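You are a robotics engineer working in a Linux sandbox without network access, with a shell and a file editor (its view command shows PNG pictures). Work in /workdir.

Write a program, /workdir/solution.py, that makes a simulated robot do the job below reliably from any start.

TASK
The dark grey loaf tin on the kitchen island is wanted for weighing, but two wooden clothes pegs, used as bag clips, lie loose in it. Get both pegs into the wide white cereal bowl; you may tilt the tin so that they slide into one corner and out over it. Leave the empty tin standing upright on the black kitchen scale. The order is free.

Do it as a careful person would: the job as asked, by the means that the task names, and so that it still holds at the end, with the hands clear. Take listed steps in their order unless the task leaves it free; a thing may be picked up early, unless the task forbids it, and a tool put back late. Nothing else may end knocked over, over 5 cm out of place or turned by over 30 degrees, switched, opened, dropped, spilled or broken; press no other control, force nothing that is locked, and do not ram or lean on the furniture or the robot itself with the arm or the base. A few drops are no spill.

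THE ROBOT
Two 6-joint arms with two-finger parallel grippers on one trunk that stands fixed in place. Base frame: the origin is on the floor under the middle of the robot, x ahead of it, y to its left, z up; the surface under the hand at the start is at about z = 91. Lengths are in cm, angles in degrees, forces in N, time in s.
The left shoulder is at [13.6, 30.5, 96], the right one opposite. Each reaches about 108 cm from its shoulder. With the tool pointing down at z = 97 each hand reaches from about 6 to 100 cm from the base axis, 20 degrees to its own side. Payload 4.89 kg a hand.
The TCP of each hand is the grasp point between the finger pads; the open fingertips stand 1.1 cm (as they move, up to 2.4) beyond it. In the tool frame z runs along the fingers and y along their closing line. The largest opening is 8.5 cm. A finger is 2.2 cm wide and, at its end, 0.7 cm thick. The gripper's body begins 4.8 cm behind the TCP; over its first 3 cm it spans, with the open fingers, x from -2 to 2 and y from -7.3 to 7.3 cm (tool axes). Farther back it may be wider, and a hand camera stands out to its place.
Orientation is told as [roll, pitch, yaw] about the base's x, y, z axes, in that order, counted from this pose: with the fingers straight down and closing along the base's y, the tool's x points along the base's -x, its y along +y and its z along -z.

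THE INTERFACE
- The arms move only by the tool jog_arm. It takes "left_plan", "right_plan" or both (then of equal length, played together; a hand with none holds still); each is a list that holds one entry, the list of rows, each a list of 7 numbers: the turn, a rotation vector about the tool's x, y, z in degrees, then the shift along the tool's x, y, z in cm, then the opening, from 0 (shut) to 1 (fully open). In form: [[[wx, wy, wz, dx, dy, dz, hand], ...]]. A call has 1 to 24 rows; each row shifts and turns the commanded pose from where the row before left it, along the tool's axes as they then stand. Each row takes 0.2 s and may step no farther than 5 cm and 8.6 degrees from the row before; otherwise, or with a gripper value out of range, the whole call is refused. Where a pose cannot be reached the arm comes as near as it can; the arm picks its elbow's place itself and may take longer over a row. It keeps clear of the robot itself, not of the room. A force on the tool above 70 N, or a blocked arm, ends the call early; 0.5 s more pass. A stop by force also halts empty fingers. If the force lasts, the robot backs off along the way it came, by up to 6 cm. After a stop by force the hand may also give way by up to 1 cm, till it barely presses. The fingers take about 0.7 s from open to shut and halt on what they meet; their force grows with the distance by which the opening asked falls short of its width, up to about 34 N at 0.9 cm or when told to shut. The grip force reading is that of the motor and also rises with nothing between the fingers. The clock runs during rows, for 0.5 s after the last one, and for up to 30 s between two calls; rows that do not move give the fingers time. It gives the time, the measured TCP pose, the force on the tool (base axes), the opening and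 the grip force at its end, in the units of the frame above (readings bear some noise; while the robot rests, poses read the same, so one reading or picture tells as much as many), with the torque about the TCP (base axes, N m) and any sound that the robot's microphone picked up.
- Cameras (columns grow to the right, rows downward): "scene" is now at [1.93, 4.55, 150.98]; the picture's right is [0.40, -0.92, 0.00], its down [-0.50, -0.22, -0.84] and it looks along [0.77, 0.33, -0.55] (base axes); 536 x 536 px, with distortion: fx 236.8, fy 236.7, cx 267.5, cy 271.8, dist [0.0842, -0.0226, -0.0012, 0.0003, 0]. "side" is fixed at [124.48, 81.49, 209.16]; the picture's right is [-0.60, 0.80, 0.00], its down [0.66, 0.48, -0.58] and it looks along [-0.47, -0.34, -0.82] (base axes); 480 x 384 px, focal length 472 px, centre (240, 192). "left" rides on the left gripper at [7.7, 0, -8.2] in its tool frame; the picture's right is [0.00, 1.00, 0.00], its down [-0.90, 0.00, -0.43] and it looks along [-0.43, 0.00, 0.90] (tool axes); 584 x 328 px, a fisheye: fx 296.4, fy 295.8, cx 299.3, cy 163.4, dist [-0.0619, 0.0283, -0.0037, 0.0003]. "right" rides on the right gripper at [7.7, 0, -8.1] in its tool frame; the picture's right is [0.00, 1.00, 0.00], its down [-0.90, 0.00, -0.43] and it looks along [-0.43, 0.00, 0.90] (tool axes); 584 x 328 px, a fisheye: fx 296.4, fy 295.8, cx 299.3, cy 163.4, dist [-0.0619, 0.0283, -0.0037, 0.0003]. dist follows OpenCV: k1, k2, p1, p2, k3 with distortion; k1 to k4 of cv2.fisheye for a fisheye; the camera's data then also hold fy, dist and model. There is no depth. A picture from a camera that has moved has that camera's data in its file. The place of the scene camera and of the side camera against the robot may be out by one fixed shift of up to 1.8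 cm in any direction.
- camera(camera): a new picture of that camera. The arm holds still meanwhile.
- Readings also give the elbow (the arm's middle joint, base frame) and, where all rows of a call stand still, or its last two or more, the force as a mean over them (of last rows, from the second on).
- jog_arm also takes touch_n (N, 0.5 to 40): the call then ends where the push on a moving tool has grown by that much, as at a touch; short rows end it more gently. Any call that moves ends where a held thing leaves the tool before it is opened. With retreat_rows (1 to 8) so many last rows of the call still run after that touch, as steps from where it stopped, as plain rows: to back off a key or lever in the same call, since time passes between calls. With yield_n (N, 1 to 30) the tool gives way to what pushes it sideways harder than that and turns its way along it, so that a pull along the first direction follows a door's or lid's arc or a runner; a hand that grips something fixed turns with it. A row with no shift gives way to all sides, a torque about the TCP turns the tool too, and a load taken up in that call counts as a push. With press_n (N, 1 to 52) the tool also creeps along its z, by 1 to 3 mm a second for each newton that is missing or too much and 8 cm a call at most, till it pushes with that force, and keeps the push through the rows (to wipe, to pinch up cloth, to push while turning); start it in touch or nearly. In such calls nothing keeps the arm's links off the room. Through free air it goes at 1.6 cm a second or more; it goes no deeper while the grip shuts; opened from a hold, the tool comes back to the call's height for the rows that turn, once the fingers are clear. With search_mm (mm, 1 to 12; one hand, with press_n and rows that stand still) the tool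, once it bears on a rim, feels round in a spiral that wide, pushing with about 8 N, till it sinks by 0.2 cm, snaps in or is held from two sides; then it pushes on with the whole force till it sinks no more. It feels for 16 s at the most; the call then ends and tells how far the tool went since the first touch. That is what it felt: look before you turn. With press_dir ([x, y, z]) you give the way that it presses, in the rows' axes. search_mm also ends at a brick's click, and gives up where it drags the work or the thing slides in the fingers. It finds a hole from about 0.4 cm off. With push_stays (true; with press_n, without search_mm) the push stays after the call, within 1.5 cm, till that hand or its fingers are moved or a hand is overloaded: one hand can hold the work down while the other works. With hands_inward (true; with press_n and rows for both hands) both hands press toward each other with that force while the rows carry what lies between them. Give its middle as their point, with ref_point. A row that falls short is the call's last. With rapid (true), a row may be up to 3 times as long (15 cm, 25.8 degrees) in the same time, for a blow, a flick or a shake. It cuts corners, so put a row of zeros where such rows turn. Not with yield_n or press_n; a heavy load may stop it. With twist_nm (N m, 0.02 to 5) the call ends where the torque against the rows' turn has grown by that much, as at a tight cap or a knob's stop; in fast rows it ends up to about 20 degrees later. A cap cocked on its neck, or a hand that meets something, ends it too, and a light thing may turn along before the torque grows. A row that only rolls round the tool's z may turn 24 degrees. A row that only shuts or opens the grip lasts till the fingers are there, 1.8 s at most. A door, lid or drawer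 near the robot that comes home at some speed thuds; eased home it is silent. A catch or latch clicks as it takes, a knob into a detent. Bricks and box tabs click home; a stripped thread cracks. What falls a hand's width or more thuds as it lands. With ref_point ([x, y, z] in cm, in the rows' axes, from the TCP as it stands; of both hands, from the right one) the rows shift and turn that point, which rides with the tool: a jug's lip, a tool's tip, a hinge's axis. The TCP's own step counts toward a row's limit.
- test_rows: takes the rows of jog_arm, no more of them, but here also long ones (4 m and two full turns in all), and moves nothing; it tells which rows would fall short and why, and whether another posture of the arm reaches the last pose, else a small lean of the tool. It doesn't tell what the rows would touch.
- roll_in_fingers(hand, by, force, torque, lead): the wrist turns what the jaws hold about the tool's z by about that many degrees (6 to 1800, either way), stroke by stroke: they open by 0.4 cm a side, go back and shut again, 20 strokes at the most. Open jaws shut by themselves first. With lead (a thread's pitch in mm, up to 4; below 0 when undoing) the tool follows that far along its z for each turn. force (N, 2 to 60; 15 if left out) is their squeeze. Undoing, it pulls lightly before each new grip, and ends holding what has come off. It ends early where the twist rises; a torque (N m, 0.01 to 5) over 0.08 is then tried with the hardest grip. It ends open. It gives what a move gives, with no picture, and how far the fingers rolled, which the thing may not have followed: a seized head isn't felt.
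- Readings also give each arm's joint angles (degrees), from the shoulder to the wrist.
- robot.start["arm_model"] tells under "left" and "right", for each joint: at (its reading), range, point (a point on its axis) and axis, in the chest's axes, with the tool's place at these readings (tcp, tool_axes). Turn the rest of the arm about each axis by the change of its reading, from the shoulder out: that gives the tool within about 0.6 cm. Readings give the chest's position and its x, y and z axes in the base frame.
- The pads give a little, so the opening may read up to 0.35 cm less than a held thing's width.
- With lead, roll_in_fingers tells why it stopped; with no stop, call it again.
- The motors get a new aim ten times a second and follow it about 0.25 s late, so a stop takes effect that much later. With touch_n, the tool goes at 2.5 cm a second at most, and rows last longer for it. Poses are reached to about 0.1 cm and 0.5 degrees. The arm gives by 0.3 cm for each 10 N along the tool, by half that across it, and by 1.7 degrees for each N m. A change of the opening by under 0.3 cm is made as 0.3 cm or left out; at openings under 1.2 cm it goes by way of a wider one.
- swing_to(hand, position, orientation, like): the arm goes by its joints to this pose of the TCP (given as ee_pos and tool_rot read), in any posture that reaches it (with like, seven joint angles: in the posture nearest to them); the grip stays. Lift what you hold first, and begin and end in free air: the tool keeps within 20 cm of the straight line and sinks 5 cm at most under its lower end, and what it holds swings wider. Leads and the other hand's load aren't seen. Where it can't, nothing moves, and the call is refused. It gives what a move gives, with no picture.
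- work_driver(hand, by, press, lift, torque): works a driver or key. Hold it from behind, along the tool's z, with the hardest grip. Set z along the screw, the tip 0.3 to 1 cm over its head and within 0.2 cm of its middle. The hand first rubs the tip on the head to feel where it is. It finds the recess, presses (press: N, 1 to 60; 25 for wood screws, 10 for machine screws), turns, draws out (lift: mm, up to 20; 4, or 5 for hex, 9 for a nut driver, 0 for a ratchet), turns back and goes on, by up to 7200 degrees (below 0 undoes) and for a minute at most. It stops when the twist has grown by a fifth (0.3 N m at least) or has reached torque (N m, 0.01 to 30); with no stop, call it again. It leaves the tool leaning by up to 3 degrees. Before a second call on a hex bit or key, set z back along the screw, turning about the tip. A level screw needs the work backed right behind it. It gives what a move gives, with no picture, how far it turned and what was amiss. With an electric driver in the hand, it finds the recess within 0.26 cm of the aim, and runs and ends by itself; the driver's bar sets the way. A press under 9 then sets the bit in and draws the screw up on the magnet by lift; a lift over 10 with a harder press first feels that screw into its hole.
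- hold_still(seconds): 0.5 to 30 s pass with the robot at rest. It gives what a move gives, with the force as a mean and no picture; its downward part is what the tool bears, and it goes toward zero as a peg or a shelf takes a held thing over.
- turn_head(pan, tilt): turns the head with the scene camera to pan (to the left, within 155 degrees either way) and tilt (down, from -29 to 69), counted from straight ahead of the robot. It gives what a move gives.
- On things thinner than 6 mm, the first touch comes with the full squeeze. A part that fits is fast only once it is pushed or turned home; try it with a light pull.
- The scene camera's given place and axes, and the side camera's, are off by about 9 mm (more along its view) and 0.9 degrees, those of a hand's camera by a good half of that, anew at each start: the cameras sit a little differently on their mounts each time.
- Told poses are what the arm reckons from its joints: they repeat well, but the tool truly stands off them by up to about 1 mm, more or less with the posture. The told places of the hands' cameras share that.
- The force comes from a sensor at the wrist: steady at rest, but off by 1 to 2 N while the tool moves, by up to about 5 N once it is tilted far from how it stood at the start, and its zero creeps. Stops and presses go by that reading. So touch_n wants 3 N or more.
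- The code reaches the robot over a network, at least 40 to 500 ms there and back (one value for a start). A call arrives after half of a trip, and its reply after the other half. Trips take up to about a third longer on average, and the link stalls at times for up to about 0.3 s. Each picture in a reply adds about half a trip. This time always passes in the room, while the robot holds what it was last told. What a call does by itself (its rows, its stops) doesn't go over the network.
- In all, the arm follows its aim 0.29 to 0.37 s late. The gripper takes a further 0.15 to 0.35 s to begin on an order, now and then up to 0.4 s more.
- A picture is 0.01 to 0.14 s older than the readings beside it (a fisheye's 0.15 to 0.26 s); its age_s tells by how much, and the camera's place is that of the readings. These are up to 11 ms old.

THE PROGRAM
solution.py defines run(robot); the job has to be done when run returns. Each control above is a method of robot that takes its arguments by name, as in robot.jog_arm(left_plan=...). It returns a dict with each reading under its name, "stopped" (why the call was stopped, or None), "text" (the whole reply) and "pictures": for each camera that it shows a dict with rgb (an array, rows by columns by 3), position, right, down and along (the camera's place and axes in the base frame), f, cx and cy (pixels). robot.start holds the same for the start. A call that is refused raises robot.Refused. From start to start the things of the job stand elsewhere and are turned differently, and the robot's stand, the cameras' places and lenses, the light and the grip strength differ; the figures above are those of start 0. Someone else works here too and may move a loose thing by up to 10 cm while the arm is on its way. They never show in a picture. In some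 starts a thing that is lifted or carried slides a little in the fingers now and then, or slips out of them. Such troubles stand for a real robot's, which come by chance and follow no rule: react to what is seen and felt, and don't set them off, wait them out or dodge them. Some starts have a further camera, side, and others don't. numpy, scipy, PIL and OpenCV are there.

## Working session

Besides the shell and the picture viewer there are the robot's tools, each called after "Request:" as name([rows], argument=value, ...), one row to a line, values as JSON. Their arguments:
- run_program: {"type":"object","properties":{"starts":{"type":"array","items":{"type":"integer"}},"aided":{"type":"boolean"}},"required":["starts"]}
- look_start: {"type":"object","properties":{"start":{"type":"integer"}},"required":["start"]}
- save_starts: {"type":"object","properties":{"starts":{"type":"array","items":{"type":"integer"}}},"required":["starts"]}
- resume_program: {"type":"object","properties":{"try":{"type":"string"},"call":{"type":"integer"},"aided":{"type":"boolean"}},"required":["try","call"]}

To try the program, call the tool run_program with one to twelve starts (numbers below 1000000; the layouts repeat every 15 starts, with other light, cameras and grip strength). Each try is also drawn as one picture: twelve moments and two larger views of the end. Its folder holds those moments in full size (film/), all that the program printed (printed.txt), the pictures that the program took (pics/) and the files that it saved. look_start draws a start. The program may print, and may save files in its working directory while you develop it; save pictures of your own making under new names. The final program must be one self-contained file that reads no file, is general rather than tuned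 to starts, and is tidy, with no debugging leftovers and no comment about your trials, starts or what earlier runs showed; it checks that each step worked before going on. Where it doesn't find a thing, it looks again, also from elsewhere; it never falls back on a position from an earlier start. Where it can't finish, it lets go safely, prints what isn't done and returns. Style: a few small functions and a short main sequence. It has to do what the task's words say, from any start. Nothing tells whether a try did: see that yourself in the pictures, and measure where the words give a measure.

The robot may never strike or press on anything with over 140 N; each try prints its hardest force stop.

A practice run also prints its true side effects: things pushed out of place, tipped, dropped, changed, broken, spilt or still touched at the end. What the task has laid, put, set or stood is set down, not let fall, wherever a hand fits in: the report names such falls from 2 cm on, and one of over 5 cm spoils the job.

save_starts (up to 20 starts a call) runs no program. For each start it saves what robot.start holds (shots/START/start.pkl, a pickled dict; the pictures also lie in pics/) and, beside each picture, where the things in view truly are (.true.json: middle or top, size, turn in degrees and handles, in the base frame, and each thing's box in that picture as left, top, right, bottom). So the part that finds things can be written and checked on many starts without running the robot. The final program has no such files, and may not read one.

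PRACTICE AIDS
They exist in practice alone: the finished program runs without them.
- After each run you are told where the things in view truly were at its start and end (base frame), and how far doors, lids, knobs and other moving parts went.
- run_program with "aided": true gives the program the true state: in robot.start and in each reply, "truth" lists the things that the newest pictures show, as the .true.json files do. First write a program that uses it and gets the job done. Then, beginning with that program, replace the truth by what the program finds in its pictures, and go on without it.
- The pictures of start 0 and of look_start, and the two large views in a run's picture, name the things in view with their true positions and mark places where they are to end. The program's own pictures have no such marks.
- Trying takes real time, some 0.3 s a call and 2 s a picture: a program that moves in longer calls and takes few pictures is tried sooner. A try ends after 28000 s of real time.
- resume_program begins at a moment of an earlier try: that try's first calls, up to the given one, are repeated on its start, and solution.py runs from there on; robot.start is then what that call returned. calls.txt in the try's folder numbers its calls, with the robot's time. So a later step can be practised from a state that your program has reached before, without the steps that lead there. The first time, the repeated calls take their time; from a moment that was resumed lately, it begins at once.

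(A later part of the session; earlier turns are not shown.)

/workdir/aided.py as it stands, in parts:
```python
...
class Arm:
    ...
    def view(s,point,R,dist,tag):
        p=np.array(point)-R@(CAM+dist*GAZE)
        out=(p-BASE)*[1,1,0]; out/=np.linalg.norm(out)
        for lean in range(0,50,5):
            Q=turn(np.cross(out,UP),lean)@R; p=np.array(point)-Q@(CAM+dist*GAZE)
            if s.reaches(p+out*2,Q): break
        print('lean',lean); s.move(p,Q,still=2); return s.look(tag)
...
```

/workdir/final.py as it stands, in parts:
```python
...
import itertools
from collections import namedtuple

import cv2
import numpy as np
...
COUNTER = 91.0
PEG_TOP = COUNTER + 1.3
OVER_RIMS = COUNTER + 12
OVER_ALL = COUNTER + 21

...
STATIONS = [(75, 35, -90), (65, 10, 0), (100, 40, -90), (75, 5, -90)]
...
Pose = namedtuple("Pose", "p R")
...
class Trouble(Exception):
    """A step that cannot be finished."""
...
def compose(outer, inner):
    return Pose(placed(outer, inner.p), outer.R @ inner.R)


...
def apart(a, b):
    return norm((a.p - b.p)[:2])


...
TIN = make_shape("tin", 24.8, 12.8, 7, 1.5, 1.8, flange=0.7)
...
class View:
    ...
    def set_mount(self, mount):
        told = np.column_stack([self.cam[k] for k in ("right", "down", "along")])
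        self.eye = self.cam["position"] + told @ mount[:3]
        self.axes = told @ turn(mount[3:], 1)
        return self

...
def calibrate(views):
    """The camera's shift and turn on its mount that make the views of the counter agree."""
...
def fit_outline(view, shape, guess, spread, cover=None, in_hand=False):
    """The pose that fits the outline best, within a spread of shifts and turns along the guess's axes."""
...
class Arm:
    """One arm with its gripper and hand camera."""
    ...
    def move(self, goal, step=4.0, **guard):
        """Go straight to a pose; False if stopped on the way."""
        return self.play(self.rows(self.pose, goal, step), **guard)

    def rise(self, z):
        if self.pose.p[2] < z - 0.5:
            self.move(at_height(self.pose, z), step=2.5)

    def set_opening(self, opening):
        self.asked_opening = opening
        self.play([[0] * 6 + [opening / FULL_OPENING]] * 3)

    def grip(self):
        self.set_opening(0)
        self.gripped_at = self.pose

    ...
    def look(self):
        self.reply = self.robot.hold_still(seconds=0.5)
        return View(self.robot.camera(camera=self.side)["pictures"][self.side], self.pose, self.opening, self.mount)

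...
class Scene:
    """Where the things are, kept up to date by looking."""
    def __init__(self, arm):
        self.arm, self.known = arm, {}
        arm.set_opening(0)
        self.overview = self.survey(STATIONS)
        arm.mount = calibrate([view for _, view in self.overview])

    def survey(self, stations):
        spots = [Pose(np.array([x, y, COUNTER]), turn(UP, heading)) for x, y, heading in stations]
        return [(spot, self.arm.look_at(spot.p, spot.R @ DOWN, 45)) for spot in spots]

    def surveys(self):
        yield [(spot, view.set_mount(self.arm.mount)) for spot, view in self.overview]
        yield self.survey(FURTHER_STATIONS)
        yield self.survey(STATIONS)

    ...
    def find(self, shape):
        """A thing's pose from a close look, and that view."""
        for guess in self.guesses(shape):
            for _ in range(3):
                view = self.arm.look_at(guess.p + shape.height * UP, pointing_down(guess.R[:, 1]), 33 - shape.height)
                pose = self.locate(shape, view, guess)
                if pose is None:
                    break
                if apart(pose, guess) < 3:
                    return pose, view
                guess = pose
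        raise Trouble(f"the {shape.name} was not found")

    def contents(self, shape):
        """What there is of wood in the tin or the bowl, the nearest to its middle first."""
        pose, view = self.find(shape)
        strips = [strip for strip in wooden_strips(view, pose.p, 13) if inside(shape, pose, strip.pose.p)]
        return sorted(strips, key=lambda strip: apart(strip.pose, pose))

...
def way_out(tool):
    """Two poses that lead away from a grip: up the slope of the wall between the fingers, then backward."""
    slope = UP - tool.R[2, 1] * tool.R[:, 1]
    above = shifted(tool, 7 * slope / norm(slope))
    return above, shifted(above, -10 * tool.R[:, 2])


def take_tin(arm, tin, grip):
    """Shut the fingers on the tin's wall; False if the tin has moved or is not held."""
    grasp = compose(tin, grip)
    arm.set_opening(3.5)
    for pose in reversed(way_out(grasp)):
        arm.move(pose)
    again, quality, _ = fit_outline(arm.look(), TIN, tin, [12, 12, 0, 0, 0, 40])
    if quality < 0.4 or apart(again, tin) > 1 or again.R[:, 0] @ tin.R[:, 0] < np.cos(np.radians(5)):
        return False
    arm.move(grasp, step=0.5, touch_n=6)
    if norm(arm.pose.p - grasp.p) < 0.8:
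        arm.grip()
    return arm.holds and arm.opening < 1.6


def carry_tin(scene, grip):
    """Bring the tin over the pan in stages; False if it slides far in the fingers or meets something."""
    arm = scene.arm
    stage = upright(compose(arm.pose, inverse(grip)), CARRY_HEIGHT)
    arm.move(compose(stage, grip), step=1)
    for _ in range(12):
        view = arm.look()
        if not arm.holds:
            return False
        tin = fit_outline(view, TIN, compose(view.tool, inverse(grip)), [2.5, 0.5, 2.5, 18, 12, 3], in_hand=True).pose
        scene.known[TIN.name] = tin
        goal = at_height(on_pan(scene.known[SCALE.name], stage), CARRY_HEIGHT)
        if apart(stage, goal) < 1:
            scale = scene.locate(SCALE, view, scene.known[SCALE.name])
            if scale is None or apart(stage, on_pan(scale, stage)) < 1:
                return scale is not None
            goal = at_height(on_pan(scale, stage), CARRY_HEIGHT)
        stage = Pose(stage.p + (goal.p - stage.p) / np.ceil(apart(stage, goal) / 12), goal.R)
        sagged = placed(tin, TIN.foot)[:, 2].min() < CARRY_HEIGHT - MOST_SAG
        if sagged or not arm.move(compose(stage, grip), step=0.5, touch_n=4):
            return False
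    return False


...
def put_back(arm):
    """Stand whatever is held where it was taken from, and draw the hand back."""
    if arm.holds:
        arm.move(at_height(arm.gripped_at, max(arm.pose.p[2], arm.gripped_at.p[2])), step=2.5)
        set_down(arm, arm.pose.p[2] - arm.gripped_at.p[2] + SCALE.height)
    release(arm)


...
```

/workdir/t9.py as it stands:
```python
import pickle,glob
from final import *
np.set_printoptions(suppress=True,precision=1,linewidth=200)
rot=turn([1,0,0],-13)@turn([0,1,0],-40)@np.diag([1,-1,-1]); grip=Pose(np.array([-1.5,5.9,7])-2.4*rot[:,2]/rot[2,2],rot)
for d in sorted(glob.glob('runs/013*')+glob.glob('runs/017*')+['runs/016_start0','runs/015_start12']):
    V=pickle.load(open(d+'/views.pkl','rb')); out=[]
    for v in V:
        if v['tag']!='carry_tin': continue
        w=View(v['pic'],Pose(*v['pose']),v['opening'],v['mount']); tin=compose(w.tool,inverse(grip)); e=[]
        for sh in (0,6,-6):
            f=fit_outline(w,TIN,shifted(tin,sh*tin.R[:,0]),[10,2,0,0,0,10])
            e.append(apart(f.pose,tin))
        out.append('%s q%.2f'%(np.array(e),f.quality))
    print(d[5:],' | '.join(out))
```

```bash
cd /workdir && sed -i 's/\[10,2,0,0,0,10\]/[12,12,0,0,0,40]/' t9.py && python3 t9.py && python3 - <<'E'
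s=open('final.py').read()
a=s.index('def take_tin'); b=s.index('def carry_tin')
s=s[:a]+'''def has_stayed(arm, tin, slack):
    """Whether a new look shows the tin where it was, to within some cm and five times as many degrees."""
    now, quality, _ = fit_outline(arm.look(), TIN, tin, [12, 12, 0, 0, 0, 40])
    return quality > 0.4 and apart(now, tin) < slack and now.R[:, 0] @ tin.R[:, 0] > np.cos(np.radians(5 * slack))


def take_tin(arm, tin, grip):
    """Shut the fingers on the tin's wall; False if the tin has moved or is not held."""
    grasp = compose(tin, grip)
    arm.set_opening(3.5)
    for pose in reversed(way_out(grasp)):
        arm.move(pose)
    if has_stayed(arm, tin, 1):
        arm.move(grasp, step=0.5, touch_n=6)
    if norm(arm.pose.p - grasp.p) < 0.8:
        arm.grip()
    return arm.holds and arm.opening < 1.6 and has_stayed(arm, tin, 2.5)


'''+s[b:]
open('final.py','w').write(s)
E
sed -n '/^# The pegs/,$p' final.py; awk 'length>120' final.py; python3 -m pyflakes final.py 2>/dev/null
```

```text
013_start101 [0.2 0.2 0.2] q0.79 | [0.2 0.2 0.2] q0.74 | [0.4 0.4 0.5] q0.69 | [0.3 0.4 0.4] q0.74
013_start103 [0.3 0.3 0.3] q0.74 | [0.4 0.5 0.4] q0.59 | [0.6 0.6 0.6] q0.64 | [0.5 0.5 0.5] q0.63
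013_start107 [0.3 0.3 0.3] q0.77 | [0.3 0.3 0.3] q0.73 | [0.2 0.2 0.2] q0.73 | [0.2 0.2 0.2] q0.71
013_start115 [0.3 0.3 0.3] q0.75 | [0.1 0.2 0.1] q0.70 | [0.  0.1 0. ] q0.69 | [0.2 0.2 0.2] q0.71
015_start12 [0.2 0.2 0.3] q0.78 | [0.2 0.2 0.9] q0.72 | [0.1 0.1 0.1] q0.72 | [0.2 0.2 0.2] q0.68
016_start0 [0.8 0.8 0.9] q0.59 | [ 1.  16.1  0.8] q0.63
017_start115 [0.1 0.1 0.1] q0.67 | [0. 0. 0.] q0.69
017_start12 [1.  0.9 0.2] q0.61 | [0.9 0.9 0.9] q0.55 | [1.  1.2 1. ] q0.53 | [0.8 0.8 0.4] q0.57
017_start4 [1.  0.9 1. ] q0.66 | [1. 1. 1.] q0.66
# The pegs

def feel_down(arm, pose):
    """Lower the hand at a place until it touches; False if that is well above the height of a peg."""
    clear = arm.move(at_height(pose, PEG_TOP + FINGERTIP + 2), step=0.5, touch_n=5)
    if clear:
        arm.move(at_height(pose, COUNTER + 1), step=0.3, touch_n=4)
    return clear


def hover_over(arm, point, along, opening):
    hover = arm.reachable(at_height(Pose(point, pointing_down(along)), OVER_RIMS))
    arm.set_opening(opening)
    arm.move(at_height(hover, OVER_ALL))
    arm.move(hover)
    return hover


def way_to_room(strips, tin):
    """None if the open fingers fit on both sides of the first peg, else the side that has more room."""
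    peg, across = strips[0].pose, strips[0].pose.R[:, 1]
    near = [other.pose.p for other in strips[1:] if apart(other.pose, peg) < 3.5]
    if is_one_peg(strips[0]) and not near and all(inside(TIN, tin, peg.p + way * across) for way in (-4, 4)):
        return None
    return across * np.copysign(1, across @ (peg.p - near[0] if near else tin.p - peg.p))


def drag_peg(arm, strip, way):
    """Bear on a peg's edge with the shut fingers and draw it a little along the floor."""
    if feel_down(arm, hover_over(arm, strip.pose.p + (strip.width / 2 - 0.3) * way, way, 0)):
        arm.move(shifted(arm.pose, 2.2 * way), step=0.3, press_n=4)


def pick_peg(arm, peg):
    """Take a peg across its middle, just off the floor that it lies on; False if it is not held then."""
    hover = hover_over(arm, peg.p, peg.R[:, 0], 3.4)
    again = single_pegs(arm.look(), peg.p, 8)
    if not again or apart(again[0], peg) > 1:
        return False
    feel_down(arm, Pose(again[0].p, hover.R))
    if arm.pose.p[2] - FINGERTIP > PEG_TOP - 0.4:
        return False
    arm.move(shifted(arm.pose, 0.35 * UP))
    arm.grip()
    arm.rise(OVER_RIMS)
    return arm.holds


def free_spot(bowl, others, hand):
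    """Where to hover over the bowl, so that the peg comes to lie beside any other."""
    rotation = pointing_down(others[0].pose.R[:, 0] if others else hand.R[:, 0])
    across = (others[0].pose.p - bowl.p) @ rotation[:, 1] if others else 1.2
    return at_height(Pose(bowl.p + (across - np.copysign(2.4, across)) * rotation[:, 1], rotation), OVER_RIMS)


def lay_peg(scene, others):
    """Carry the held peg over the bowl, lower it until it touches and let go."""
    arm, bowl = scene.arm, scene.known[BOWL.name]
    spot = shifted(free_spot(bowl, others, arm.pose), -bowl.p)
    for _ in range(5):
        hover = arm.reachable(shifted(spot, bowl.p))
        arm.move(hover)
        before, bowl = bowl, scene.locate(BOWL, arm.look(), bowl) or scene.find(BOWL)[0]
        if not arm.holds:
            return
        if apart(bowl, before) > 1 or apart(arm.pose, hover) > 1:
            continue
        if feel_down(arm, hover):
            arm.set_opening(arm.opening + 0.8)
            return
        arm.rise(OVER_RIMS)
    raise Trouble("a peg could not be lowered into the bowl")


def move_pegs(scene):
    for _ in range(12):
        in_bowl, in_tin = scene.contents(BOWL), scene.contents(TIN)
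        if not in_tin and (len(in_bowl) > 1 or sum(strip.area for strip in in_bowl) > 12.5):
            return
        way = way_to_room(in_tin, scene.known[TIN.name]) if in_tin else None
        if way is not None:
            drag_peg(scene.arm, in_tin[0], way)
        elif pick_peg(scene.arm, in_tin[0].pose if in_tin else scene.stray_peg()):
            lay_peg(scene, in_bowl)
    raise Trouble("a peg could not be picked up")


# The tin

WALL_LEAN = 13
# The hand's pitch along the wall, how far back from the middle it crosses the rim, and its depth below the rim.
WALL_GRIPS = [(40, 1.5, 2.4), (44, 2.0, 2.1), (44, 3.0, 2.1)]
CARRY_HEIGHT = COUNTER + SCALE.height + 3
MOST_SAG = 1.8


def on_pan(scale, tin):
    """The pose of the tin on the middle of the pan, lengthwise to the display, turned as little as may be."""
    quarter = np.copysign(90, scale.R[:, 1] @ tin.R[:, 0])
    return compose(scale, Pose(np.array([-1.5, 0, SCALE.height]), turn(UP, quarter)))


def wall_grip(arm, tin, goal):
    """The tool's pose in the tin's frame for a grip on its near long wall that reaches both places.

    The fingers go as deep as the palm allows, so that the pads' length bears the tin's overhang.
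    """
    ahead, aside = np.sign((tin.p - ARM_BASE) @ tin.R[:, :2]) * [1, -1]
    near_goals = [shifted(goal, -short * away_from_base(goal.p)) for short in (0, 1, 2)]
    for near_goal, (pitch, back, depth) in itertools.product(near_goals, WALL_GRIPS):
        rotation = turn([1, 0, 0], -aside * WALL_LEAN) @ turn([0, 1, 0], -ahead * pitch) @ np.diag([ahead, -ahead, -1])
        on_rim = np.array([-ahead * back, aside * 5.9, TIN.height])
        grip = Pose(on_rim - depth * rotation[:, 2] / rotation[2, 2], rotation)
        if arm.reaches(*(compose(upright(pose, CARRY_HEIGHT), grip) for pose in (tin, near_goal))):
            return grip
    raise Trouble("the tin or the scale is out of reach")


def way_out(tool):
    """Two poses that lead away from a grip: up the slope of the wall between the fingers, then backward."""
    slope = UP - tool.R[2, 1] * tool.R[:, 1]
    above = shifted(tool, 7 * slope / norm(slope))
    return above, shifted(above, -10 * tool.R[:, 2])


def has_stayed(arm, tin, slack):
    """Whether a new look shows the tin where it was, to within some cm and five times as many degrees."""
    now, quality, _ = fit_outline(arm.look(), TIN, tin, [12, 12, 0, 0, 0, 40])
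    return quality > 0.4 and apart(now, tin) < slack and now.R[:, 0] @ tin.R[:, 0] > np.cos(np.radians(5 * slack))


def take_tin(arm, tin, grip):
    """Shut the fingers on the tin's wall; False if the tin has moved or is not held."""
    grasp = compose(tin, grip)
    arm.set_opening(3.5)
    for pose in reversed(way_out(grasp)):
        arm.move(pose)
    if has_stayed(arm, tin, 1):
        arm.move(grasp, step=0.5, touch_n=6)
    if norm(arm.pose.p - grasp.p) < 0.8:
        arm.grip()
    return arm.holds and arm.opening < 1.6 and has_stayed(arm, tin, 2.5)


def carry_tin(scene, grip):
    """Bring the tin over the pan in stages; False if it slides far in the fingers or meets something."""
    arm = scene.arm
    stage = upright(compose(arm.pose, inverse(grip)), CARRY_HEIGHT)
    arm.move(compose(stage, grip), step=1)
    for _ in range(12):
        view = arm.look()
        if not arm.holds:
            return False
        tin = fit_outline(view, TIN, compose(view.tool, inverse(grip)), [2.5, 0.5, 2.5, 18, 12, 3], in_hand=True).pose
        scene.known[TIN.name] = tin
        goal = at_height(on_pan(scene.known[SCALE.name], stage), CARRY_HEIGHT)
        if apart(stage, goal) < 1:
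            scale = scene.locate(SCALE, view, scene.known[SCALE.name])
            if scale is None or apart(stage, on_pan(scale, stage)) < 1:
                return scale is not None
            goal = at_height(on_pan(scale, stage), CARRY_HEIGHT)
        stage = Pose(stage.p + (goal.p - stage.p) / np.ceil(apart(stage, goal) / 12), goal.R)
        sagged = placed(tin, TIN.foot)[:, 2].min() < CARRY_HEIGHT - MOST_SAG
        if sagged or not arm.move(compose(stage, grip), step=0.5, touch_n=4):
            return False
    return False


def set_down(arm, depth):
    """Lower the hand until what it holds is borne from below; False if nothing is there."""
    return not arm.move(shifted(arm.pose, -depth * UP), step=0.2, touch_n=7)


def release(arm):
    arm.set_opening(3.5)
    for pose in way_out(arm.pose):
        arm.move(pose, step=2)


def put_back(arm):
    """Stand whatever is held where it was taken from, and draw the hand back."""
    if arm.holds:
        arm.move(at_height(arm.gripped_at, max(arm.pose.p[2], arm.gripped_at.p[2])), step=2.5)
        set_down(arm, arm.pose.p[2] - arm.gripped_at.p[2] + SCALE.height)
    release(arm)


def stands_on_pan(scene, tin):
    scale = scene.known.get(SCALE.name)
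    return scale is not None and tin.R[2, 2] > 0.997 and norm((tin.p - on_pan(scale, tin).p) * [1, 1, 2]) < 2.8


def move_tin(scene):
    arm = scene.arm
    for _ in range(6):
        tin, _ = scene.find(TIN)
        if stands_on_pan(scene, tin):
            return
        scale, _ = scene.find(SCALE)
        grip = wall_grip(arm, tin, on_pan(scale, tin))
        if take_tin(arm, tin, grip) and carry_tin(scene, grip) and set_down(arm, 6):
            release(arm)
        else:
            put_back(arm)
    raise Trouble("the tin could not be stood on the pan")


def run(robot):
    steps = [(move_pegs, "both pegs into the bowl"), (move_tin, "the empty tin upright onto the scale")]
    arm, idle = Arm(robot, "left"), Arm(robot, "right")
    try:
        idle.move(Pose(np.array([idle.pose.p[0], -35, idle.pose.p[2] + 5]), idle.pose.R))
        scene = Scene(arm)
        while steps:
            steps[0][0](scene)
            steps.pop(0)
        print("Done: both pegs lie in the bowl and the empty tin stands on the scale.")
    except (Trouble, robot.Refused) as trouble:
        put_back(arm)
        arm.rise(OVER_ALL)
        print(f"Stopped, as {trouble}. Not done: {'; '.join(job for _, job in steps)}.")
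```

```bash
cd /workdir && python3 - <<'E'
s=open('final.py').read()
def rep(a,b):
    global s
    assert s.count(a)==1,(s.count(a),a)
    s=s.replace(a,b)
rep("from collections import namedtuple\n","from collections import namedtuple\nfrom functools import cached_property\n")
rep('''        self.arm, self.known = arm, {}
        arm.set_opening(0)
        self.overview = self.survey(STATIONS)
        arm.mount = calibrate([view for _, view in self.overview])
''','''        self.arm, self.known = arm, {}
''')
rep('''    def surveys(self):
        yield [(spot, view.set_mount(self.arm.mount)) for spot, view in self.overview]
''','''    @cached_property
    def overview(self):
        """The first survey, which also tells how the camera sits on its mount."""
        self.arm.set_opening(0)
        views = self.survey(STATIONS)
        self.arm.mount = calibrate([view for _, view in views])
        return [(spot, view.set_mount(self.arm.mount)) for spot, view in views]

    def surveys(self):
        yield self.overview
''')
rep('''        """A thing's pose from a close look, and that view."""''','''        """A thing's pose from a close look, and that view."""''')
rep('''        tin, _ = scene.find(TIN)
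        if stands_on_pan''','''        if scene.contents(TIN):
            raise Trouble("the tin is not empty")
        tin = scene.known[TIN.name]
        if stands_on_pan''')
rep("sum(strip.area for strip in in_bowl) > 12.5","sum(strip.area for strip in in_bowl) > TWO_PEGS_AREA")
rep("PEG_TOP = COUNTER + 1.3\n","PEG_TOP = COUNTER + 1.3\nTWO_PEGS_AREA = 12.5  # the least that two pegs side by side cover, in square cm\n")
a=s.index('def run(robot)')
s=s[:a]+'''# The job

def attempt(step, scene, job):
    """Do one step of the job; where it fails, let go safely and say so."""
    try:
        step(scene)
        print(f"Done: {job}.")
    except (Trouble, scene.arm.robot.Refused) as trouble:
        put_back(scene.arm)
        scene.arm.rise(OVER_ALL)
        print(f"Not done: {job}, as {trouble}.")


def run(robot):
    idle = Arm(robot, "right")
    idle.move(Pose(np.array([idle.pose.p[0], -35, idle.pose.p[2] + 5]), idle.pose.R))
    scene = Scene(Arm(robot, "left"))
    attempt(move_pegs, scene, "both pegs into the bowl")
    attempt(move_tin, scene, "the empty tin upright onto the scale")
'''
open('final.py','w').write(s)
E
python3 -c "import final"; wc -l final.py; cp final.py solution.py
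```

```text
712 final.py
```

Request:
run_program(starts=[116,117,118,119,120,121,122,123,124,125])

```text
start 116: the program ran to its end; ended at 233 s after 134 calls; force stops 0; side effects: none; picture: runs/018_start116/film.png
truly, at the start (base frame, cm): clothes peg middle [70.1, 34.5, 91.9], turned 135.0 degrees; cereal bowl middle [69.4, 6.4, 94.1], turned -136.0 degrees; clothes peg middle [77.2, 41.6, 91.9], turned 135.0 degrees; loaf tin middle [73.7, 38.0, 94.5], turned -135.0 degrees; kitchen scale pan top [104.7, 46.7, 94.0], turned -135.0 degrees; radio crank middle [48.1, -3.1, 102.1], turned to -0.0 degrees (shut 0.0, open 360.0); radio band dial middle [44.4, -0.5, 94.0], turned to 0.0 degrees (shut 0.0, open 120.0); crank weather radio middle [50.5, -0.7, 95.8], turned -135.0 degrees; radio switch middle [47.8, 2.8, 94.3], turned to -0.0 degrees (shut 0.0, open 30.0)
truly, at the end (base frame, cm): clothes peg middle [68.7, 5.7, 92.1], turned 136.0 degrees; cereal bowl middle [69.4, 6.4, 94.1], turned -135.0 degrees; clothes peg middle [70.2, 7.2, 92.1], turned 132.0 degrees; loaf tin middle [104.5, 46.8, 97.5], turned -134.0 degrees; kitchen scale pan top [104.7, 46.7, 94.0], turned -135.0 degrees; kitchen scale tare button middle [94.2, 49.8, 94.1], slid to -0.0 (shut 0.0, open 0.2); kitchen scale middle [103.4, 47.9, 92.5], turned -135.0 degrees; coffee mill crank middle [117.1, 58.9, 105.9], turned to -0.0 degrees (shut 0.0, open 360.0); coffee mill middle [123.9, 64.2, 100.3], turned -135.0 degrees; grey pastry board middle [118.9, 26.7, 91.6], turned 139.0 degrees; grounds cup middle [122.9, 65.2, 94.1], turned 135.0 degrees; radio crank middle [48.1, -3.1, 102.1], turned to -0.0 degrees (shut 0.0, open 360.0)
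truly, parts that move: radio crank turns from 0 (shut) to 360 (open) degrees: -0 at the start, -0 to -0 on the way, -0 at the end; radio band dial turns from 0 (shut) to 120 (open) degrees: 0 at the start, 0 to 0 on the way, 0 at the end; radio switch turns from 0 (shut) to 30 (open) degrees: -0 at the start, -0 to -0 on the way, -0 at the end; kitchen scale tare button slides from 0 (shut) to 2 (open) mm: -0 at the start, -0 to -0 on the way, -0 at the end; coffee mill crank turns from 0 (shut) to 360 (open) degrees: -0 at the start, -0 to -0 on the way, -0 at the end; coin bank lid turns from 0 (shut) to 90 (open) degrees: -0 at the start, -0 to -0 on the way, -0 at the end
Done: both pegs into the bowl.
Done: the empty tin upright onto the scale.

start 117: the program ran to its end; ended at 190 s after 135 calls; force stops 0; side effects: none; picture: runs/018_start117/film.png
truly, at the start (base frame, cm): clothes peg middle [76.9, 20.6, 91.9], turned 135.0 degrees; cereal bowl middle [64.6, 7.8, 94.1], turned -140.0 degrees; clothes peg middle [84.0, 27.7, 91.9], turned 135.0 degrees; loaf tin middle [80.5, 24.2, 94.5], turned -135.0 degrees; kitchen scale pan top [111.4, 32.8, 94.0], turned -135.0 degrees; radio crank middle [54.9, -17.0, 102.1], turned to -0.0 degrees (shut 0.0, open 360.0); radio band dial middle [51.2, -14.4, 94.0], turned to 0.0 degrees (shut 0.0, open 120.0); radio switch middle [54.6, -11.1, 94.3], turned to -0.0 degrees (shut 0.0, open 30.0); crank weather radio middle [57.3, -14.6, 95.8], turned -135.0 degrees
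truly, at the end (base frame, cm): clothes peg middle [63.9, 7.1, 92.1], turned 138.0 degrees; cereal bowl middle [64.6, 7.8, 94.1], turned -140.0 degrees; clothes peg middle [65.3, 8.7, 92.1], turned 135.0 degrees; loaf tin middle [111.2, 33.0, 97.5], turned -134.0 degrees; kitchen scale pan top [111.4, 32.8, 94.0], turned -135.0 degrees; kitchen scale tare button middle [101.0, 35.9, 94.1], slid to -0.0 (shut 0.0, open 0.2); kitchen scale middle [110.2, 34.1, 92.5], turned -135.0 degrees; coffee mill crank middle [123.9, 45.0, 105.9], turned to -0.0 degrees (shut 0.0, open 360.0); radio crank middle [54.9, -17.0, 102.1], turned to -0.0 degrees (shut 0.0, open 360.0); radio band dial middle [51.2, -14.4, 94.0], turned to 0.0 degrees (shut 0.0, open 120.0); crank weather radio middle [57.3, -14.6, 95.8], turned -135.0 degrees; coffee mill middle [130.7, 50.3, 100.3], turned -135.0 degrees; radio switch middle [54.6, -11.1, 94.3], turned to -0.0 degrees (shut 0.0, open 30.0); nickel coin middle [61.3, -23.3, 91.1], turned -137.0 degrees; grounds cup middle [129.7, 51.3, 94.1], turned 135.0 degrees; grey pastry board middle [125.7, 12.9, 91.6], turned 139.0 degrees
truly, parts that move: radio crank turns from 0 (shut) to 360 (open) degrees: -0 at the start, -0 to -0 on the way, -0 at the end; radio band dial turns from 0 (shut) to 120 (open) degrees: 0 at the start, 0 to 0 on the way, 0 at the end; radio switch turns from 0 (shut) to 30 (open) degrees: -0 at the start, -0 to -0 on the way, -0 at the end; kitchen scale tare button slides from 0 (shut) to 2 (open) mm: -0 at the start, -0 to -0 on the way, -0 at the end; coffee mill crank turns from 0 (shut) to 360 (open) degrees: -0 at the start, -0 to -0 on the way, -0 at the end; coin bank lid turns from 0 (shut) to 90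 (open) degrees: -0 at the start, -0 to -0 on the way, -0 at the end
Done: both pegs into the bowl.
Done: the empty tin upright onto the scale.

start 118: the program ran to its end; ended at 197 s after 131 calls; force stops 0; side effects: none; picture: runs/018_start118/film.png
truly, at the start (base frame, cm): clothes peg middle [64.6, 33.0, 91.9], turned 135.0 degrees; cereal bowl middle [61.1, 9.6, 94.1], turned 135.0 degrees; clothes peg middle [71.7, 40.0, 91.9], turned 135.0 degrees; loaf tin middle [68.2, 36.5, 94.5], turned -135.0 degrees; kitchen scale pan top [99.1, 45.1, 94.0], turned -135.0 degrees; radio crank middle [42.6, -4.6, 102.1], turned to -0.0 degrees (shut 0.0, open 360.0); crank weather radio middle [45.0, -2.3, 95.8], turned -135.0 degrees; radio band dial middle [38.9, -2.1, 94.0], turned to 0.0 degrees (shut 0.0, open 120.0); radio switch middle [42.3, 1.3, 94.3], turned to -0.0 degrees (shut 0.0, open 30.0)
truly, at the end (base frame, cm): clothes peg middle [62.2, 10.5, 92.4], turned 136.0 degrees; cereal bowl middle [61.1, 9.6, 94.1], turned 135.0 degrees; clothes peg middle [60.4, 9.0, 92.2], turned 136.0 degrees; loaf tin middle [99.0, 45.2, 97.5], turned -133.0 degrees; kitchen scale pan top [99.1, 45.1, 94.0], turned -135.0 degrees; kitchen scale tare button middle [88.7, 48.2, 94.1], slid to -0.0 (shut 0.0, open 0.2); coffee mill crank middle [111.6, 57.3, 105.9], turned to -0.0 degrees (shut 0.0, open 360.0); kitchen scale middle [97.9, 46.4, 92.5], turned -135.0 degrees; coffee mill middle [118.4, 62.6, 100.3], turned -135.0 degrees; grey pastry board middle [113.4, 25.2, 91.6], turned 139.0 degrees; grounds cup middle [117.4, 63.6, 94.1], turned 135.0 degrees; radio crank middle [42.6, -4.6, 102.1], turned to -0.0 degrees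 (shut 0.0, open 360.0)
truly, parts that move: radio crank turns from 0 (shut) to 360 (open) degrees: -0 at the start, -0 to -0 on the way, -0 at the end; radio band dial turns from 0 (shut) to 120 (open) degrees: 0 at the start, 0 to 0 on the way, 0 at the end; radio switch turns from 0 (shut) to 30 (open) degrees: -0 at the start, -0 to -0 on the way, -0 at the end; kitchen scale tare button slides from 0 (shut) to 2 (open) mm: -0 at the start, -0 to -0 on the way, -0 at the end; coffee mill crank turns from 0 (shut) to 360 (open) degrees: -0 at the start, -0 to -0 on the way, -0 at the end
Done: both pegs into the bowl.
Done: the empty tin upright onto the scale.

start 119: the program ran to its end; ended at 188 s after 133 calls; force stops 0; side effects: none; picture: runs/018_start119/film.png
truly, at the start (base frame, cm): clothes peg middle [69.9, 27.7, 91.9], turned 135.0 degrees; cereal bowl middle [74.1, 3.7, 94.1], turned -136.0 degrees; clothes peg middle [76.9, 34.8, 91.9], turned 135.0 degrees; loaf tin middle [73.4, 31.3, 94.5], turned -135.0 degrees; kitchen scale pan top [104.4, 39.9, 94.0], turned -135.0 degrees; radio crank middle [47.8, -9.9, 102.1], turned to -0.0 degrees (shut 0.0, open 360.0); crank weather radio middle [50.2, -7.5, 95.8], turned -135.0 degrees; radio switch middle [47.5, -4.0, 94.3], turned to -0.0 degrees (shut 0.0, open 30.0); radio band dial middle [44.1, -7.3, 94.0], turned to 0.0 degrees (shut 0.0, open 120.0); nickel coin middle [61.3, -23.3, 91.1], turned -137.0 degrees; quarter coin middle [66.7, -20.4, 91.1], turned 136.0 degrees; nickel coin middle [64.8, -23.8, 91.1], turned 117.0 degrees; penny coin middle [68.4, -22.6, 91.1], turned 102.0 degrees; penny coin middle [63.9, -26.5, 91.1], turned 155.0 degrees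; quarter coin middle [67.2, -24.7, 91.1], turned 83.0 degrees; penny coin middle [68.2, -26.9, 91.1], turned 49.0 degrees
truly, at the end (base frame, cm): clothes peg middle [75.0, 4.5, 92.3], turned 135.0 degrees; cereal bowl middle [74.1, 3.7, 94.1], turned -136.0 degrees; clothes peg middle [73.3, 2.9, 92.1], turned 136.0 degrees; loaf tin middle [104.4, 40.2, 97.5], turned -133.0 degrees; kitchen scale pan top [104.4, 39.9, 94.0], turned -135.0 degrees; kitchen scale tare button middle [94.0, 43.0, 94.1], slid to -0.0 (shut 0.0, open 0.2); kitchen scale middle [103.1, 41.2, 92.5], turned -135.0 degrees; coffee mill crank middle [116.9, 52.1, 105.9], turned to -0.0 degrees (shut 0.0, open 360.0); radio crank middle [47.8, -9.9, 102.1], turned to -0.0 degrees (shut 0.0, open 360.0); nickel coin middle [61.3, -23.3, 91.1], turned -137.0 degrees; penny coin middle [63.9, -26.5, 91.1], turned 155.0 degrees; quarter coin middle [65.6, -29.3, 91.1], turned -171.0 degrees; coin bank lid middle [77.7, -35.3, 101.9], turned to -0.0 degrees (shut 0.0, open 90.0); nickel coin middle [64.8, -23.8, 91.1], turned 117.0 degrees; quarter coin middle [67.2, -24.7, 91.1], turned 83.0 degrees; penny coin middle [68.2, -26.9, 91.1], turned 49.0 degrees
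truly, parts that move: radio crank turns from 0 (shut) to 360 (open) degrees: -0 at the start, -0 to -0 on the way, -0 at the end; radio switch turns from 0 (shut) to 30 (open) degrees: -0 at the start, -0 to -0 on the way, -0 at the end; radio band dial turns from 0 (shut) to 120 (open) degrees: 0 at the start, 0 to 0 on the way, 0 at the end; coin bank lid turns from 0 (shut) to 90 (open) degrees: -0 at the start, -0 to -0 on the way, -0 at the end; kitchen scale tare button slides from 0 (shut) to 2 (open) mm: -0 at the start, -0 to -0 on the way, -0 at the end; coffee mill crank turns from 0 (shut) to 360 (open) degrees: -0 at the start, -0 to -0 on the way, -0 at the end
Done: both pegs into the bowl.
Done: the empty tin upright onto the scale.

start 120: the program ran to its end; ended at 186 s after 130 calls; force stops 0; side effects: none; picture: runs/018_start120/film.png
truly, at the start (base frame, cm): clothes peg middle [61.5, 36.1, 91.9], turned 135.0 degrees; cereal bowl middle [64.5, 14.0, 94.1], turned -60.0 degrees; clothes peg middle [68.6, 43.1, 91.9], turned 135.0 degrees; loaf tin middle [65.1, 39.6, 94.5], turned -135.0 degrees; kitchen scale pan top [96.0, 48.2, 94.0], turned -135.0 degrees; radio crank middle [39.5, -1.5, 102.1], turned to -0.0 degrees (shut 0.0, open 360.0); crank weather radio middle [41.9, 0.8, 95.8], turned -135.0 degrees; radio band dial middle [35.8, 1.0, 94.0], turned to 0.0 degrees (shut 0.0, open 120.0); radio switch middle [39.2, 4.4, 94.3], turned to -0.0 degrees (shut 0.0, open 30.0); nickel coin middle [57.8, -19.7, 91.1], turned -137.0 degrees; quarter coin middle [63.1, -16.9, 91.1], turned 136.0 degrees; nickel coin middle [61.2, -20.2, 91.1], turned 117.0 degrees; penny coin middle [60.3, -23.0, 91.1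], turned 155.0 degrees; penny coin middle [64.8, -19.0, 91.1], turned 102.0 degrees; quarter coin middle [63.6, -21.2, 91.1], turned 83.0 degrees; mug middle [73.3, -1.9, 95.8], turned -165.0 degrees
truly, at the end (base frame, cm): clothes peg middle [63.8, 13.4, 92.1], turned 137.0 degrees; cereal bowl middle [64.5, 14.0, 94.1], turned -59.0 degrees; clothes peg middle [65.3, 14.8, 92.3], turned 138.0 degrees; loaf tin middle [96.0, 48.3, 97.5], turned -133.0 degrees; kitchen scale pan top [96.0, 48.2, 94.0], turned -135.0 degrees; coffee mill crank middle [108.5, 60.4, 105.9], turned to -0.0 degrees (shut 0.0, open 360.0); kitchen scale tare button middle [85.6, 51.3, 94.1], slid to -0.0 (shut 0.0, open 0.2); kitchen scale middle [94.8, 49.5, 92.5], turned -135.0 degrees; coffee mill middle [115.3, 65.8, 100.3], turned -135.0 degrees; radio crank middle [39.5, -1.5, 102.1], turned to -0.0 degrees (shut 0.0, open 360.0); grey pastry board middle [110.3, 28.3, 91.6], turned 139.0 degrees; grounds cup middle [114.3, 66.7, 94.1], turned 135.0 degrees; nickel coin middle [57.8, -19.7, 91.1], turned -137.0 degrees; penny coin middle [60.3, -23.0, 91.1], turned 155.0 degrees; quarter coin middle [62.1, -25.7, 91.1], turned -171.0 degrees; coin bank lid middle [74.2, -31.8, 101.9], turned to -0.0 degrees (shut 0.0, open 90.0)
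truly, parts that move: radio crank turns from 0 (shut) to 360 (open) degrees: -0 at the start, -0 to -0 on the way, -0 at the end; radio band dial turns from 0 (shut) to 120 (open) degrees: 0 at the start, 0 to 0 on the way, 0 at the end; radio switch turns from 0 (shut) to 30 (open) degrees: -0 at the start, -0 to -0 on the way, -0 at the end; coin bank lid turns from 0 (shut) to 90 (open) degrees: -0 at the start, -0 to -0 on the way, -0 at the end; kitchen scale tare button slides from 0 (shut) to 2 (open) mm: -0 at the start, -0 to -0 on the way, -0 at the end; coffee mill crank turns from 0 (shut) to 360 (open) degrees: -0 at the start, -0 to -0 on the way, -0 at the end
Done: both pegs into the bowl.
Done: the empty tin upright onto the scale.

start 121: the program ran to its end; ended at 209 s after 135 calls; force stops 0; side effects: none; picture: runs/018_start121/film.png
truly, at the start (base frame, cm): clothes peg middle [70.6, 27.0, 91.9], turned 135.0 degrees; cereal bowl middle [73.4, 6.6, 94.1], turned 124.0 degrees; clothes peg middle [77.6, 34.1, 91.9], turned 135.0 degrees; loaf tin middle [74.1, 30.5, 94.5], turned -135.0 degrees; kitchen scale pan top [105.1, 39.2, 94.0], turned -135.0 degrees; radio crank middle [48.5, -10.6, 102.1], turned to -0.0 degrees (shut 0.0, open 360.0); radio band dial middle [44.8, -8.0, 94.0], turned to 0.0 degrees (shut 0.0, open 120.0); crank weather radio middle [50.9, -8.2, 95.8], turned -135.0 degrees; radio switch middle [48.2, -4.7, 94.3], turned to -0.0 degrees (shut 0.0, open 30.0)
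truly, at the end (base frame, cm): clothes peg middle [74.2, 7.5, 92.3], turned 139.0 degrees; cereal bowl middle [73.4, 6.6, 94.1], turned 124.0 degrees; clothes peg middle [72.6, 6.0, 92.1], turned 139.0 degrees; loaf tin middle [105.0, 39.4, 97.5], turned -135.0 degrees; kitchen scale pan top [105.1, 39.2, 94.0], turned -135.0 degrees; kitchen scale tare button middle [94.7, 42.3, 94.1], slid to -0.0 (shut 0.0, open 0.2); coffee mill crank middle [117.6, 51.4, 105.9], turned to -0.0 degrees (shut 0.0, open 360.0); kitchen scale middle [103.8, 40.4, 92.5], turned -135.0 degrees; coffee mill middle [124.3, 56.7, 100.3], turned -135.0 degrees; grey pastry board middle [119.4, 19.2, 91.6], turned 139.0 degrees; grounds cup middle [123.3, 57.7, 94.1], turned 135.0 degrees; radio crank middle [48.5, -10.6, 102.1], turned to -0.0 degrees (shut 0.0, open 360.0)
truly, parts that move: radio crank turns from 0 (shut) to 360 (open) degrees: -0 at the start, -0 to -0 on the way, -0 at the end; radio band dial turns from 0 (shut) to 120 (open) degrees: 0 at the start, 0 to 0 on the way, 0 at the end; radio switch turns from 0 (shut) to 30 (open) degrees: -0 at the start, -0 to -0 on the way, -0 at the end; kitchen scale tare button slides from 0 (shut) to 2 (open) mm: -0 at the start, -0 to -0 on the way, -0 at the end; coffee mill crank turns from 0 (shut) to 360 (open) degrees: -0 at the start, -0 to -0 on the way, -0 at the end
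Done: both pegs into the bowl.
Done: the empty tin upright onto the scale.

start 122: the program ran to its end; ended at 193 s after 134 calls; force stops 0; side effects: none; picture: runs/018_start122/film.png
truly, at the start (base frame, cm): clothes peg middle [70.2, 34.4, 91.9], turned 135.0 degrees; cereal bowl middle [47.2, 16.2, 94.1], turned -28.0 degrees; clothes peg middle [77.3, 41.5, 91.9], turned 135.0 degrees; loaf tin middle [73.8, 38.0, 94.5], turned -135.0 degrees; kitchen scale pan top [104.7, 46.6, 94.0], turned -135.0 degrees; radio crank middle [48.2, -3.2, 102.1], turned to -0.0 degrees (shut 0.0, open 360.0); radio band dial middle [44.5, -0.6, 94.0], turned to 0.0 degrees (shut 0.0, open 120.0); crank weather radio middle [50.6, -0.8, 95.8], turned -135.0 degrees; radio switch middle [47.9, 2.7, 94.3], turned to -0.0 degrees (shut 0.0, open 30.0); nickel coin middle [54.2, -9.1, 91.1], turned -137.0 degrees; nickel coin middle [57.7, -9.6, 91.1], turned 117.0 degrees; penny coin middle [56.8, -12.4, 91.1], turned 155.0 degrees; quarter coin middle [59.6, -6.3, 91.1], turned 136.0 degrees; quarter coin middle [60.1, -10.6, 91.1], turned 83.0 degrees; penny coin middle [61.3, -8.4, 91.1], turned 102.0 degrees; quarter coin middle [58.5, -15.1, 91.1], turned -171.0 degrees
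truly, at the end (base frame, cm): clothes peg middle [48.0, 17.1, 92.3], turned 136.0 degrees; cereal bowl middle [47.2, 16.2, 94.1], turned -28.0 degrees; clothes peg middle [46.5, 15.5, 92.1], turned 136.0 degrees; loaf tin middle [104.7, 46.8, 97.5], turned -133.0 degrees; kitchen scale pan top [104.7, 46.6, 94.0], turned -135.0 degrees; kitchen scale tare button middle [94.3, 49.7, 94.1], slid to -0.0 (shut 0.0, open 0.2); kitchen scale middle [103.5, 47.9, 92.5], turned -135.0 degrees; coffee mill crank middle [117.2, 58.8, 105.9], turned to -0.0 degrees (shut 0.0, open 360.0); coffee mill middle [124.0, 64.1, 100.3], turned -135.0 degrees; grey pastry board middle [119.0, 26.7, 91.6], turned 139.0 degrees; grounds cup middle [123.0, 65.1, 94.1], turned 135.0 degrees; radio crank middle [48.2, -3.2, 102.1], turned to -0.0 degrees (shut 0.0, open 360.0); coin bank lid middle [70.6, -21.1, 101.9], turned to -0.0 degrees (shut 0.0, open 90.0)
truly, parts that move: radio crank turns from 0 (shut) to 360 (open) degrees: -0 at the start, -0 to -0 on the way, -0 at the end; radio band dial turns from 0 (shut) to 120 (open) degrees: 0 at the start, 0 to 0 on the way, 0 at the end; radio switch turns from 0 (shut) to 30 (open) degrees: -0 at the start, -0 to -0 on the way, -0 at the end; coin bank lid turns from 0 (shut) to 90 (open) degrees: -0 at the start, -0 to -0 on the way, -0 at the end; kitchen scale tare button slides from 0 (shut) to 2 (open) mm: -0 at the start, -0 to -0 on the way, -0 at the end; coffee mill crank turns from 0 (shut) to 360 (open) degrees: -0 at the start, -0 to -0 on the way, -0 at the end
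Done: both pegs into the bowl.
Done: the empty tin upright onto the scale.

start 123: the program ran to its end; ended at 208 s after 155 calls; force stops 0; side effects: none; picture: runs/018_start123/film.png
truly, at the start (base frame, cm): clothes peg middle [73.4, 24.2, 91.9], turned 135.0 degrees; cereal bowl middle [65.0, 7.3, 94.1], turned -40.0 degrees; clothes peg middle [80.5, 31.3, 91.9], turned 135.0 degrees; loaf tin middle [76.9, 27.7, 94.5], turned -135.0 degrees; kitchen scale pan top [107.9, 36.3, 94.0], turned -135.0 degrees; radio crank middle [51.4, -13.4, 102.1], turned to -0.0 degrees (shut 0.0, open 360.0); radio band dial middle [47.6, -10.9, 94.0], turned to 0.0 degrees (shut 0.0, open 120.0); radio switch middle [51.1, -7.5, 94.3], turned to -0.0 degrees (shut 0.0, open 30.0); crank weather radio middle [53.7, -11.0, 95.8], turned -135.0 degrees; nickel coin middle [57.8, -19.7, 91.1], turned -137.0 degrees; nickel coin middle [61.2, -20.2, 91.1], turned 117.0 degrees; quarter coin middle [63.1, -16.9, 91.1], turned 136.0 degrees; penny coin middle [60.3, -23.0, 91.1], turned 155.0 degrees; quarter coin middle [63.6, -21.2, 91.1], turned 83.0 degrees; penny coin middle [64.8, -19.0, 91.1], turned 102.0 degrees
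truly, at the end (base frame, cm): clothes peg middle [65.8, 8.1, 92.3], turned 133.0 degrees; cereal bowl middle [65.0, 7.3, 94.1], turned -40.0 degrees; clothes peg middle [64.3, 6.5, 92.3], turned 135.0 degrees; loaf tin middle [107.6, 36.5, 97.5], turned -135.0 degrees; kitchen scale pan top [107.9, 36.3, 94.0], turned -135.0 degrees; kitchen scale tare button middle [97.5, 39.4, 94.1], slid to -0.0 (shut 0.0, open 0.2); kitchen scale middle [106.6, 37.6, 92.5], turned -135.0 degrees; coffee mill crank middle [120.4, 48.5, 105.9], turned to -0.0 degrees (shut 0.0, open 360.0); radio crank middle [51.4, -13.4, 102.1], turned to -0.0 degrees (shut 0.0, open 360.0); coffee mill middle [127.1, 53.9, 100.3], turned -135.0 degrees; grey pastry board middle [122.2, 16.4, 91.6], turned 139.0 degrees; grounds cup middle [126.1, 54.9, 94.1], turned 135.0 degrees; radio band dial middle [47.6, -10.9, 94.0], turned to 0.0 degrees (shut 0.0, open 120.0); crank weather radio middle [53.7, -11.0, 95.8], turned -135.0 degrees
truly, parts that move: radio crank turns from 0 (shut) to 360 (open) degrees: -0 at the start, -0 to -0 on the way, -0 at the end; radio band dial turns from 0 (shut) to 120 (open) degrees: 0 at the start, 0 to 0 on the way, 0 at the end; radio switch turns from 0 (shut) to 30 (open) degrees: -0 at the start, -0 to -0 on the way, -0 at the end; kitchen scale tare button slides from 0 (shut) to 2 (open) mm: -0 at the start, -0 to -0 on the way, -0 at the end; coffee mill crank turns from 0 (shut) to 360 (open) degrees: -0 at the start, -0 to -0 on the way, -0 at the end
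Done: both pegs into the bowl.
Done: the empty tin upright onto the scale.

start 124: the program ran to its end; ended at 194 s after 129 calls; force stops 0; side effects: none; picture: runs/018_start124/film.png
truly, at the start (base frame, cm): clothes peg middle [59.5, 38.0, 91.9], turned 135.0 degrees; cereal bowl middle [56.0, 14.7, 94.1], turned 135.0 degrees; clothes peg middle [66.6, 45.1, 91.9], turned 135.0 degrees; loaf tin middle [63.1, 41.6, 94.5], turned -135.0 degrees; kitchen scale pan top [94.0, 50.2, 94.0], turned -135.0 degrees; radio crank middle [37.5, 0.4, 102.1], turned to -0.0 degrees (shut 0.0, open 360.0); crank weather radio middle [39.9, 2.8, 95.8], turned -135.0 degrees; radio switch middle [37.2, 6.3, 94.3], turned to -0.0 degrees (shut 0.0, open 30.0); radio band dial middle [33.8, 3.0, 94.0], turned to 0.0 degrees (shut 0.0, open 120.0)
truly, at the end (base frame, cm): clothes peg middle [56.9, 15.7, 92.3], turned 134.0 degrees; cereal bowl middle [56.0, 14.7, 94.1], turned 135.0 degrees; clothes peg middle [55.3, 14.1, 92.3], turned 134.0 degrees; loaf tin middle [94.2, 50.2, 97.5], turned -133.0 degrees; kitchen scale pan top [94.0, 50.2, 94.0], turned -135.0 degrees; coffee mill crank middle [106.5, 62.4, 105.9], turned to -0.0 degrees (shut 0.0, open 360.0); kitchen scale tare button middle [83.6, 53.3, 94.1], slid to -0.0 (shut 0.0, open 0.2); kitchen scale middle [92.8, 51.5, 92.5], turned -135.0 degrees; coffee mill middle [113.3, 67.7, 100.3], turned -135.0 degrees; grey pastry board middle [108.3, 30.3, 91.6], turned 139.0 degrees; grounds cup middle [112.3, 68.7, 94.1], turned 135.0 degrees
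truly, parts that move: radio crank turns from 0 (shut) to 360 (open) degrees: -0 at the start, -0 to -0 on the way, -0 at the end; radio switch turns from 0 (shut) to 30 (open) degrees: -0 at the start, -0 to -0 on the way, -0 at the end; radio band dial turns from 0 (shut) to 120 (open) degrees: 0 at the start, 0 to 0 on the way, 0 at the end; kitchen scale tare button slides from 0 (shut) to 2 (open) mm: -0 at the start, -0 to -0 on the way, -0 at the end; coffee mill crank turns from 0 (shut) to 360 (open) degrees: -0 at the start, -0 to -0 on the way, -0 at the end; island right drawer slides from 0 (shut) to 390 (open) mm: 0 at the start, 0 to 0 on the way, 0 at the end; island middle top drawer slides from 0 (shut) to 390 (open) mm: 0 at the start, 0 to 0 on the way, 0 at the end
Done: both pegs into the bowl.
Done: the empty tin upright onto the scale.

start 125: the program ran to its end; ended at 202 s after 154 calls; force stops 0; side effects: none; picture: runs/018_start125/film.png
truly, at the start (base frame, cm): clothes peg middle [73.5, 24.0, 91.9], turned 135.0 degrees; cereal bowl middle [67.5, 4.7, 94.1], turned 50.0 degrees; clothes peg middle [80.6, 31.1, 91.9], turned 135.0 degrees; loaf tin middle [77.1, 27.6, 94.5], turned -135.0 degrees; kitchen scale pan top [108.0, 36.2, 94.0], turned -135.0 degrees; radio crank middle [51.5, -13.6, 102.1], turned to -0.0 degrees (shut 0.0, open 360.0); radio band dial middle [47.8, -11.0, 94.0], turned to 0.0 degrees (shut 0.0, open 120.0); radio switch middle [51.2, -7.7, 94.3], turned to -0.0 degrees (shut 0.0, open 30.0); crank weather radio middle [53.9, -11.2, 95.8], turned -135.0 degrees
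truly, at the end (base frame, cm): clothes peg middle [68.2, 5.5, 92.3], turned 140.0 degrees; cereal bowl middle [67.5, 4.7, 94.1], turned 50.0 degrees; clothes peg middle [66.8, 3.9, 92.1], turned 140.0 degrees; loaf tin middle [107.8, 36.5, 97.5], turned -134.0 degrees; kitchen scale pan top [108.0, 36.2, 94.0], turned -135.0 degrees; kitchen scale tare button middle [97.6, 39.3, 94.1], slid to -0.0 (shut 0.0, open 0.2); kitchen scale middle [106.8, 37.5, 92.5], turned -135.0 degrees; coffee mill crank middle [120.5, 48.4, 105.9], turned to -0.0 degrees (shut 0.0, open 360.0); radio crank middle [51.5, -13.6, 102.1], turned to -0.0 degrees (shut 0.0, open 360.0); coffee mill middle [127.3, 53.7, 100.3], turned -135.0 degrees; grey pastry board middle [122.3, 16.3, 91.6], turned 139.0 degrees; grounds cup middle [126.3, 54.7, 94.1], turned 135.0 degrees
truly, parts that move: radio crank turns from 0 (shut) to 360 (open) degrees: -0 at the start, -0 to -0 on the way, -0 at the end; radio band dial turns from 0 (shut) to 120 (open) degrees: 0 at the start, 0 to 0 on the way, 0 at the end; radio switch turns from 0 (shut) to 30 (open) degrees: -0 at the start, -0 to -0 on the way, -0 at the end; kitchen scale tare button slides from 0 (shut) to 2 (open) mm: -0 at the start, -0 to -0 on the way, -0 at the end; coffee mill crank turns from 0 (shut) to 360 (open) degrees: -0 at the start, -0 to -0 on the way, -0 at the end; island middle second drawer slides from 0 (shut) to 390 (open) mm: 0 at the start, 0 to 0 on the way, 0 at the end
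Done: both pegs into the bowl.
Done: the empty tin upright onto the scale.
```

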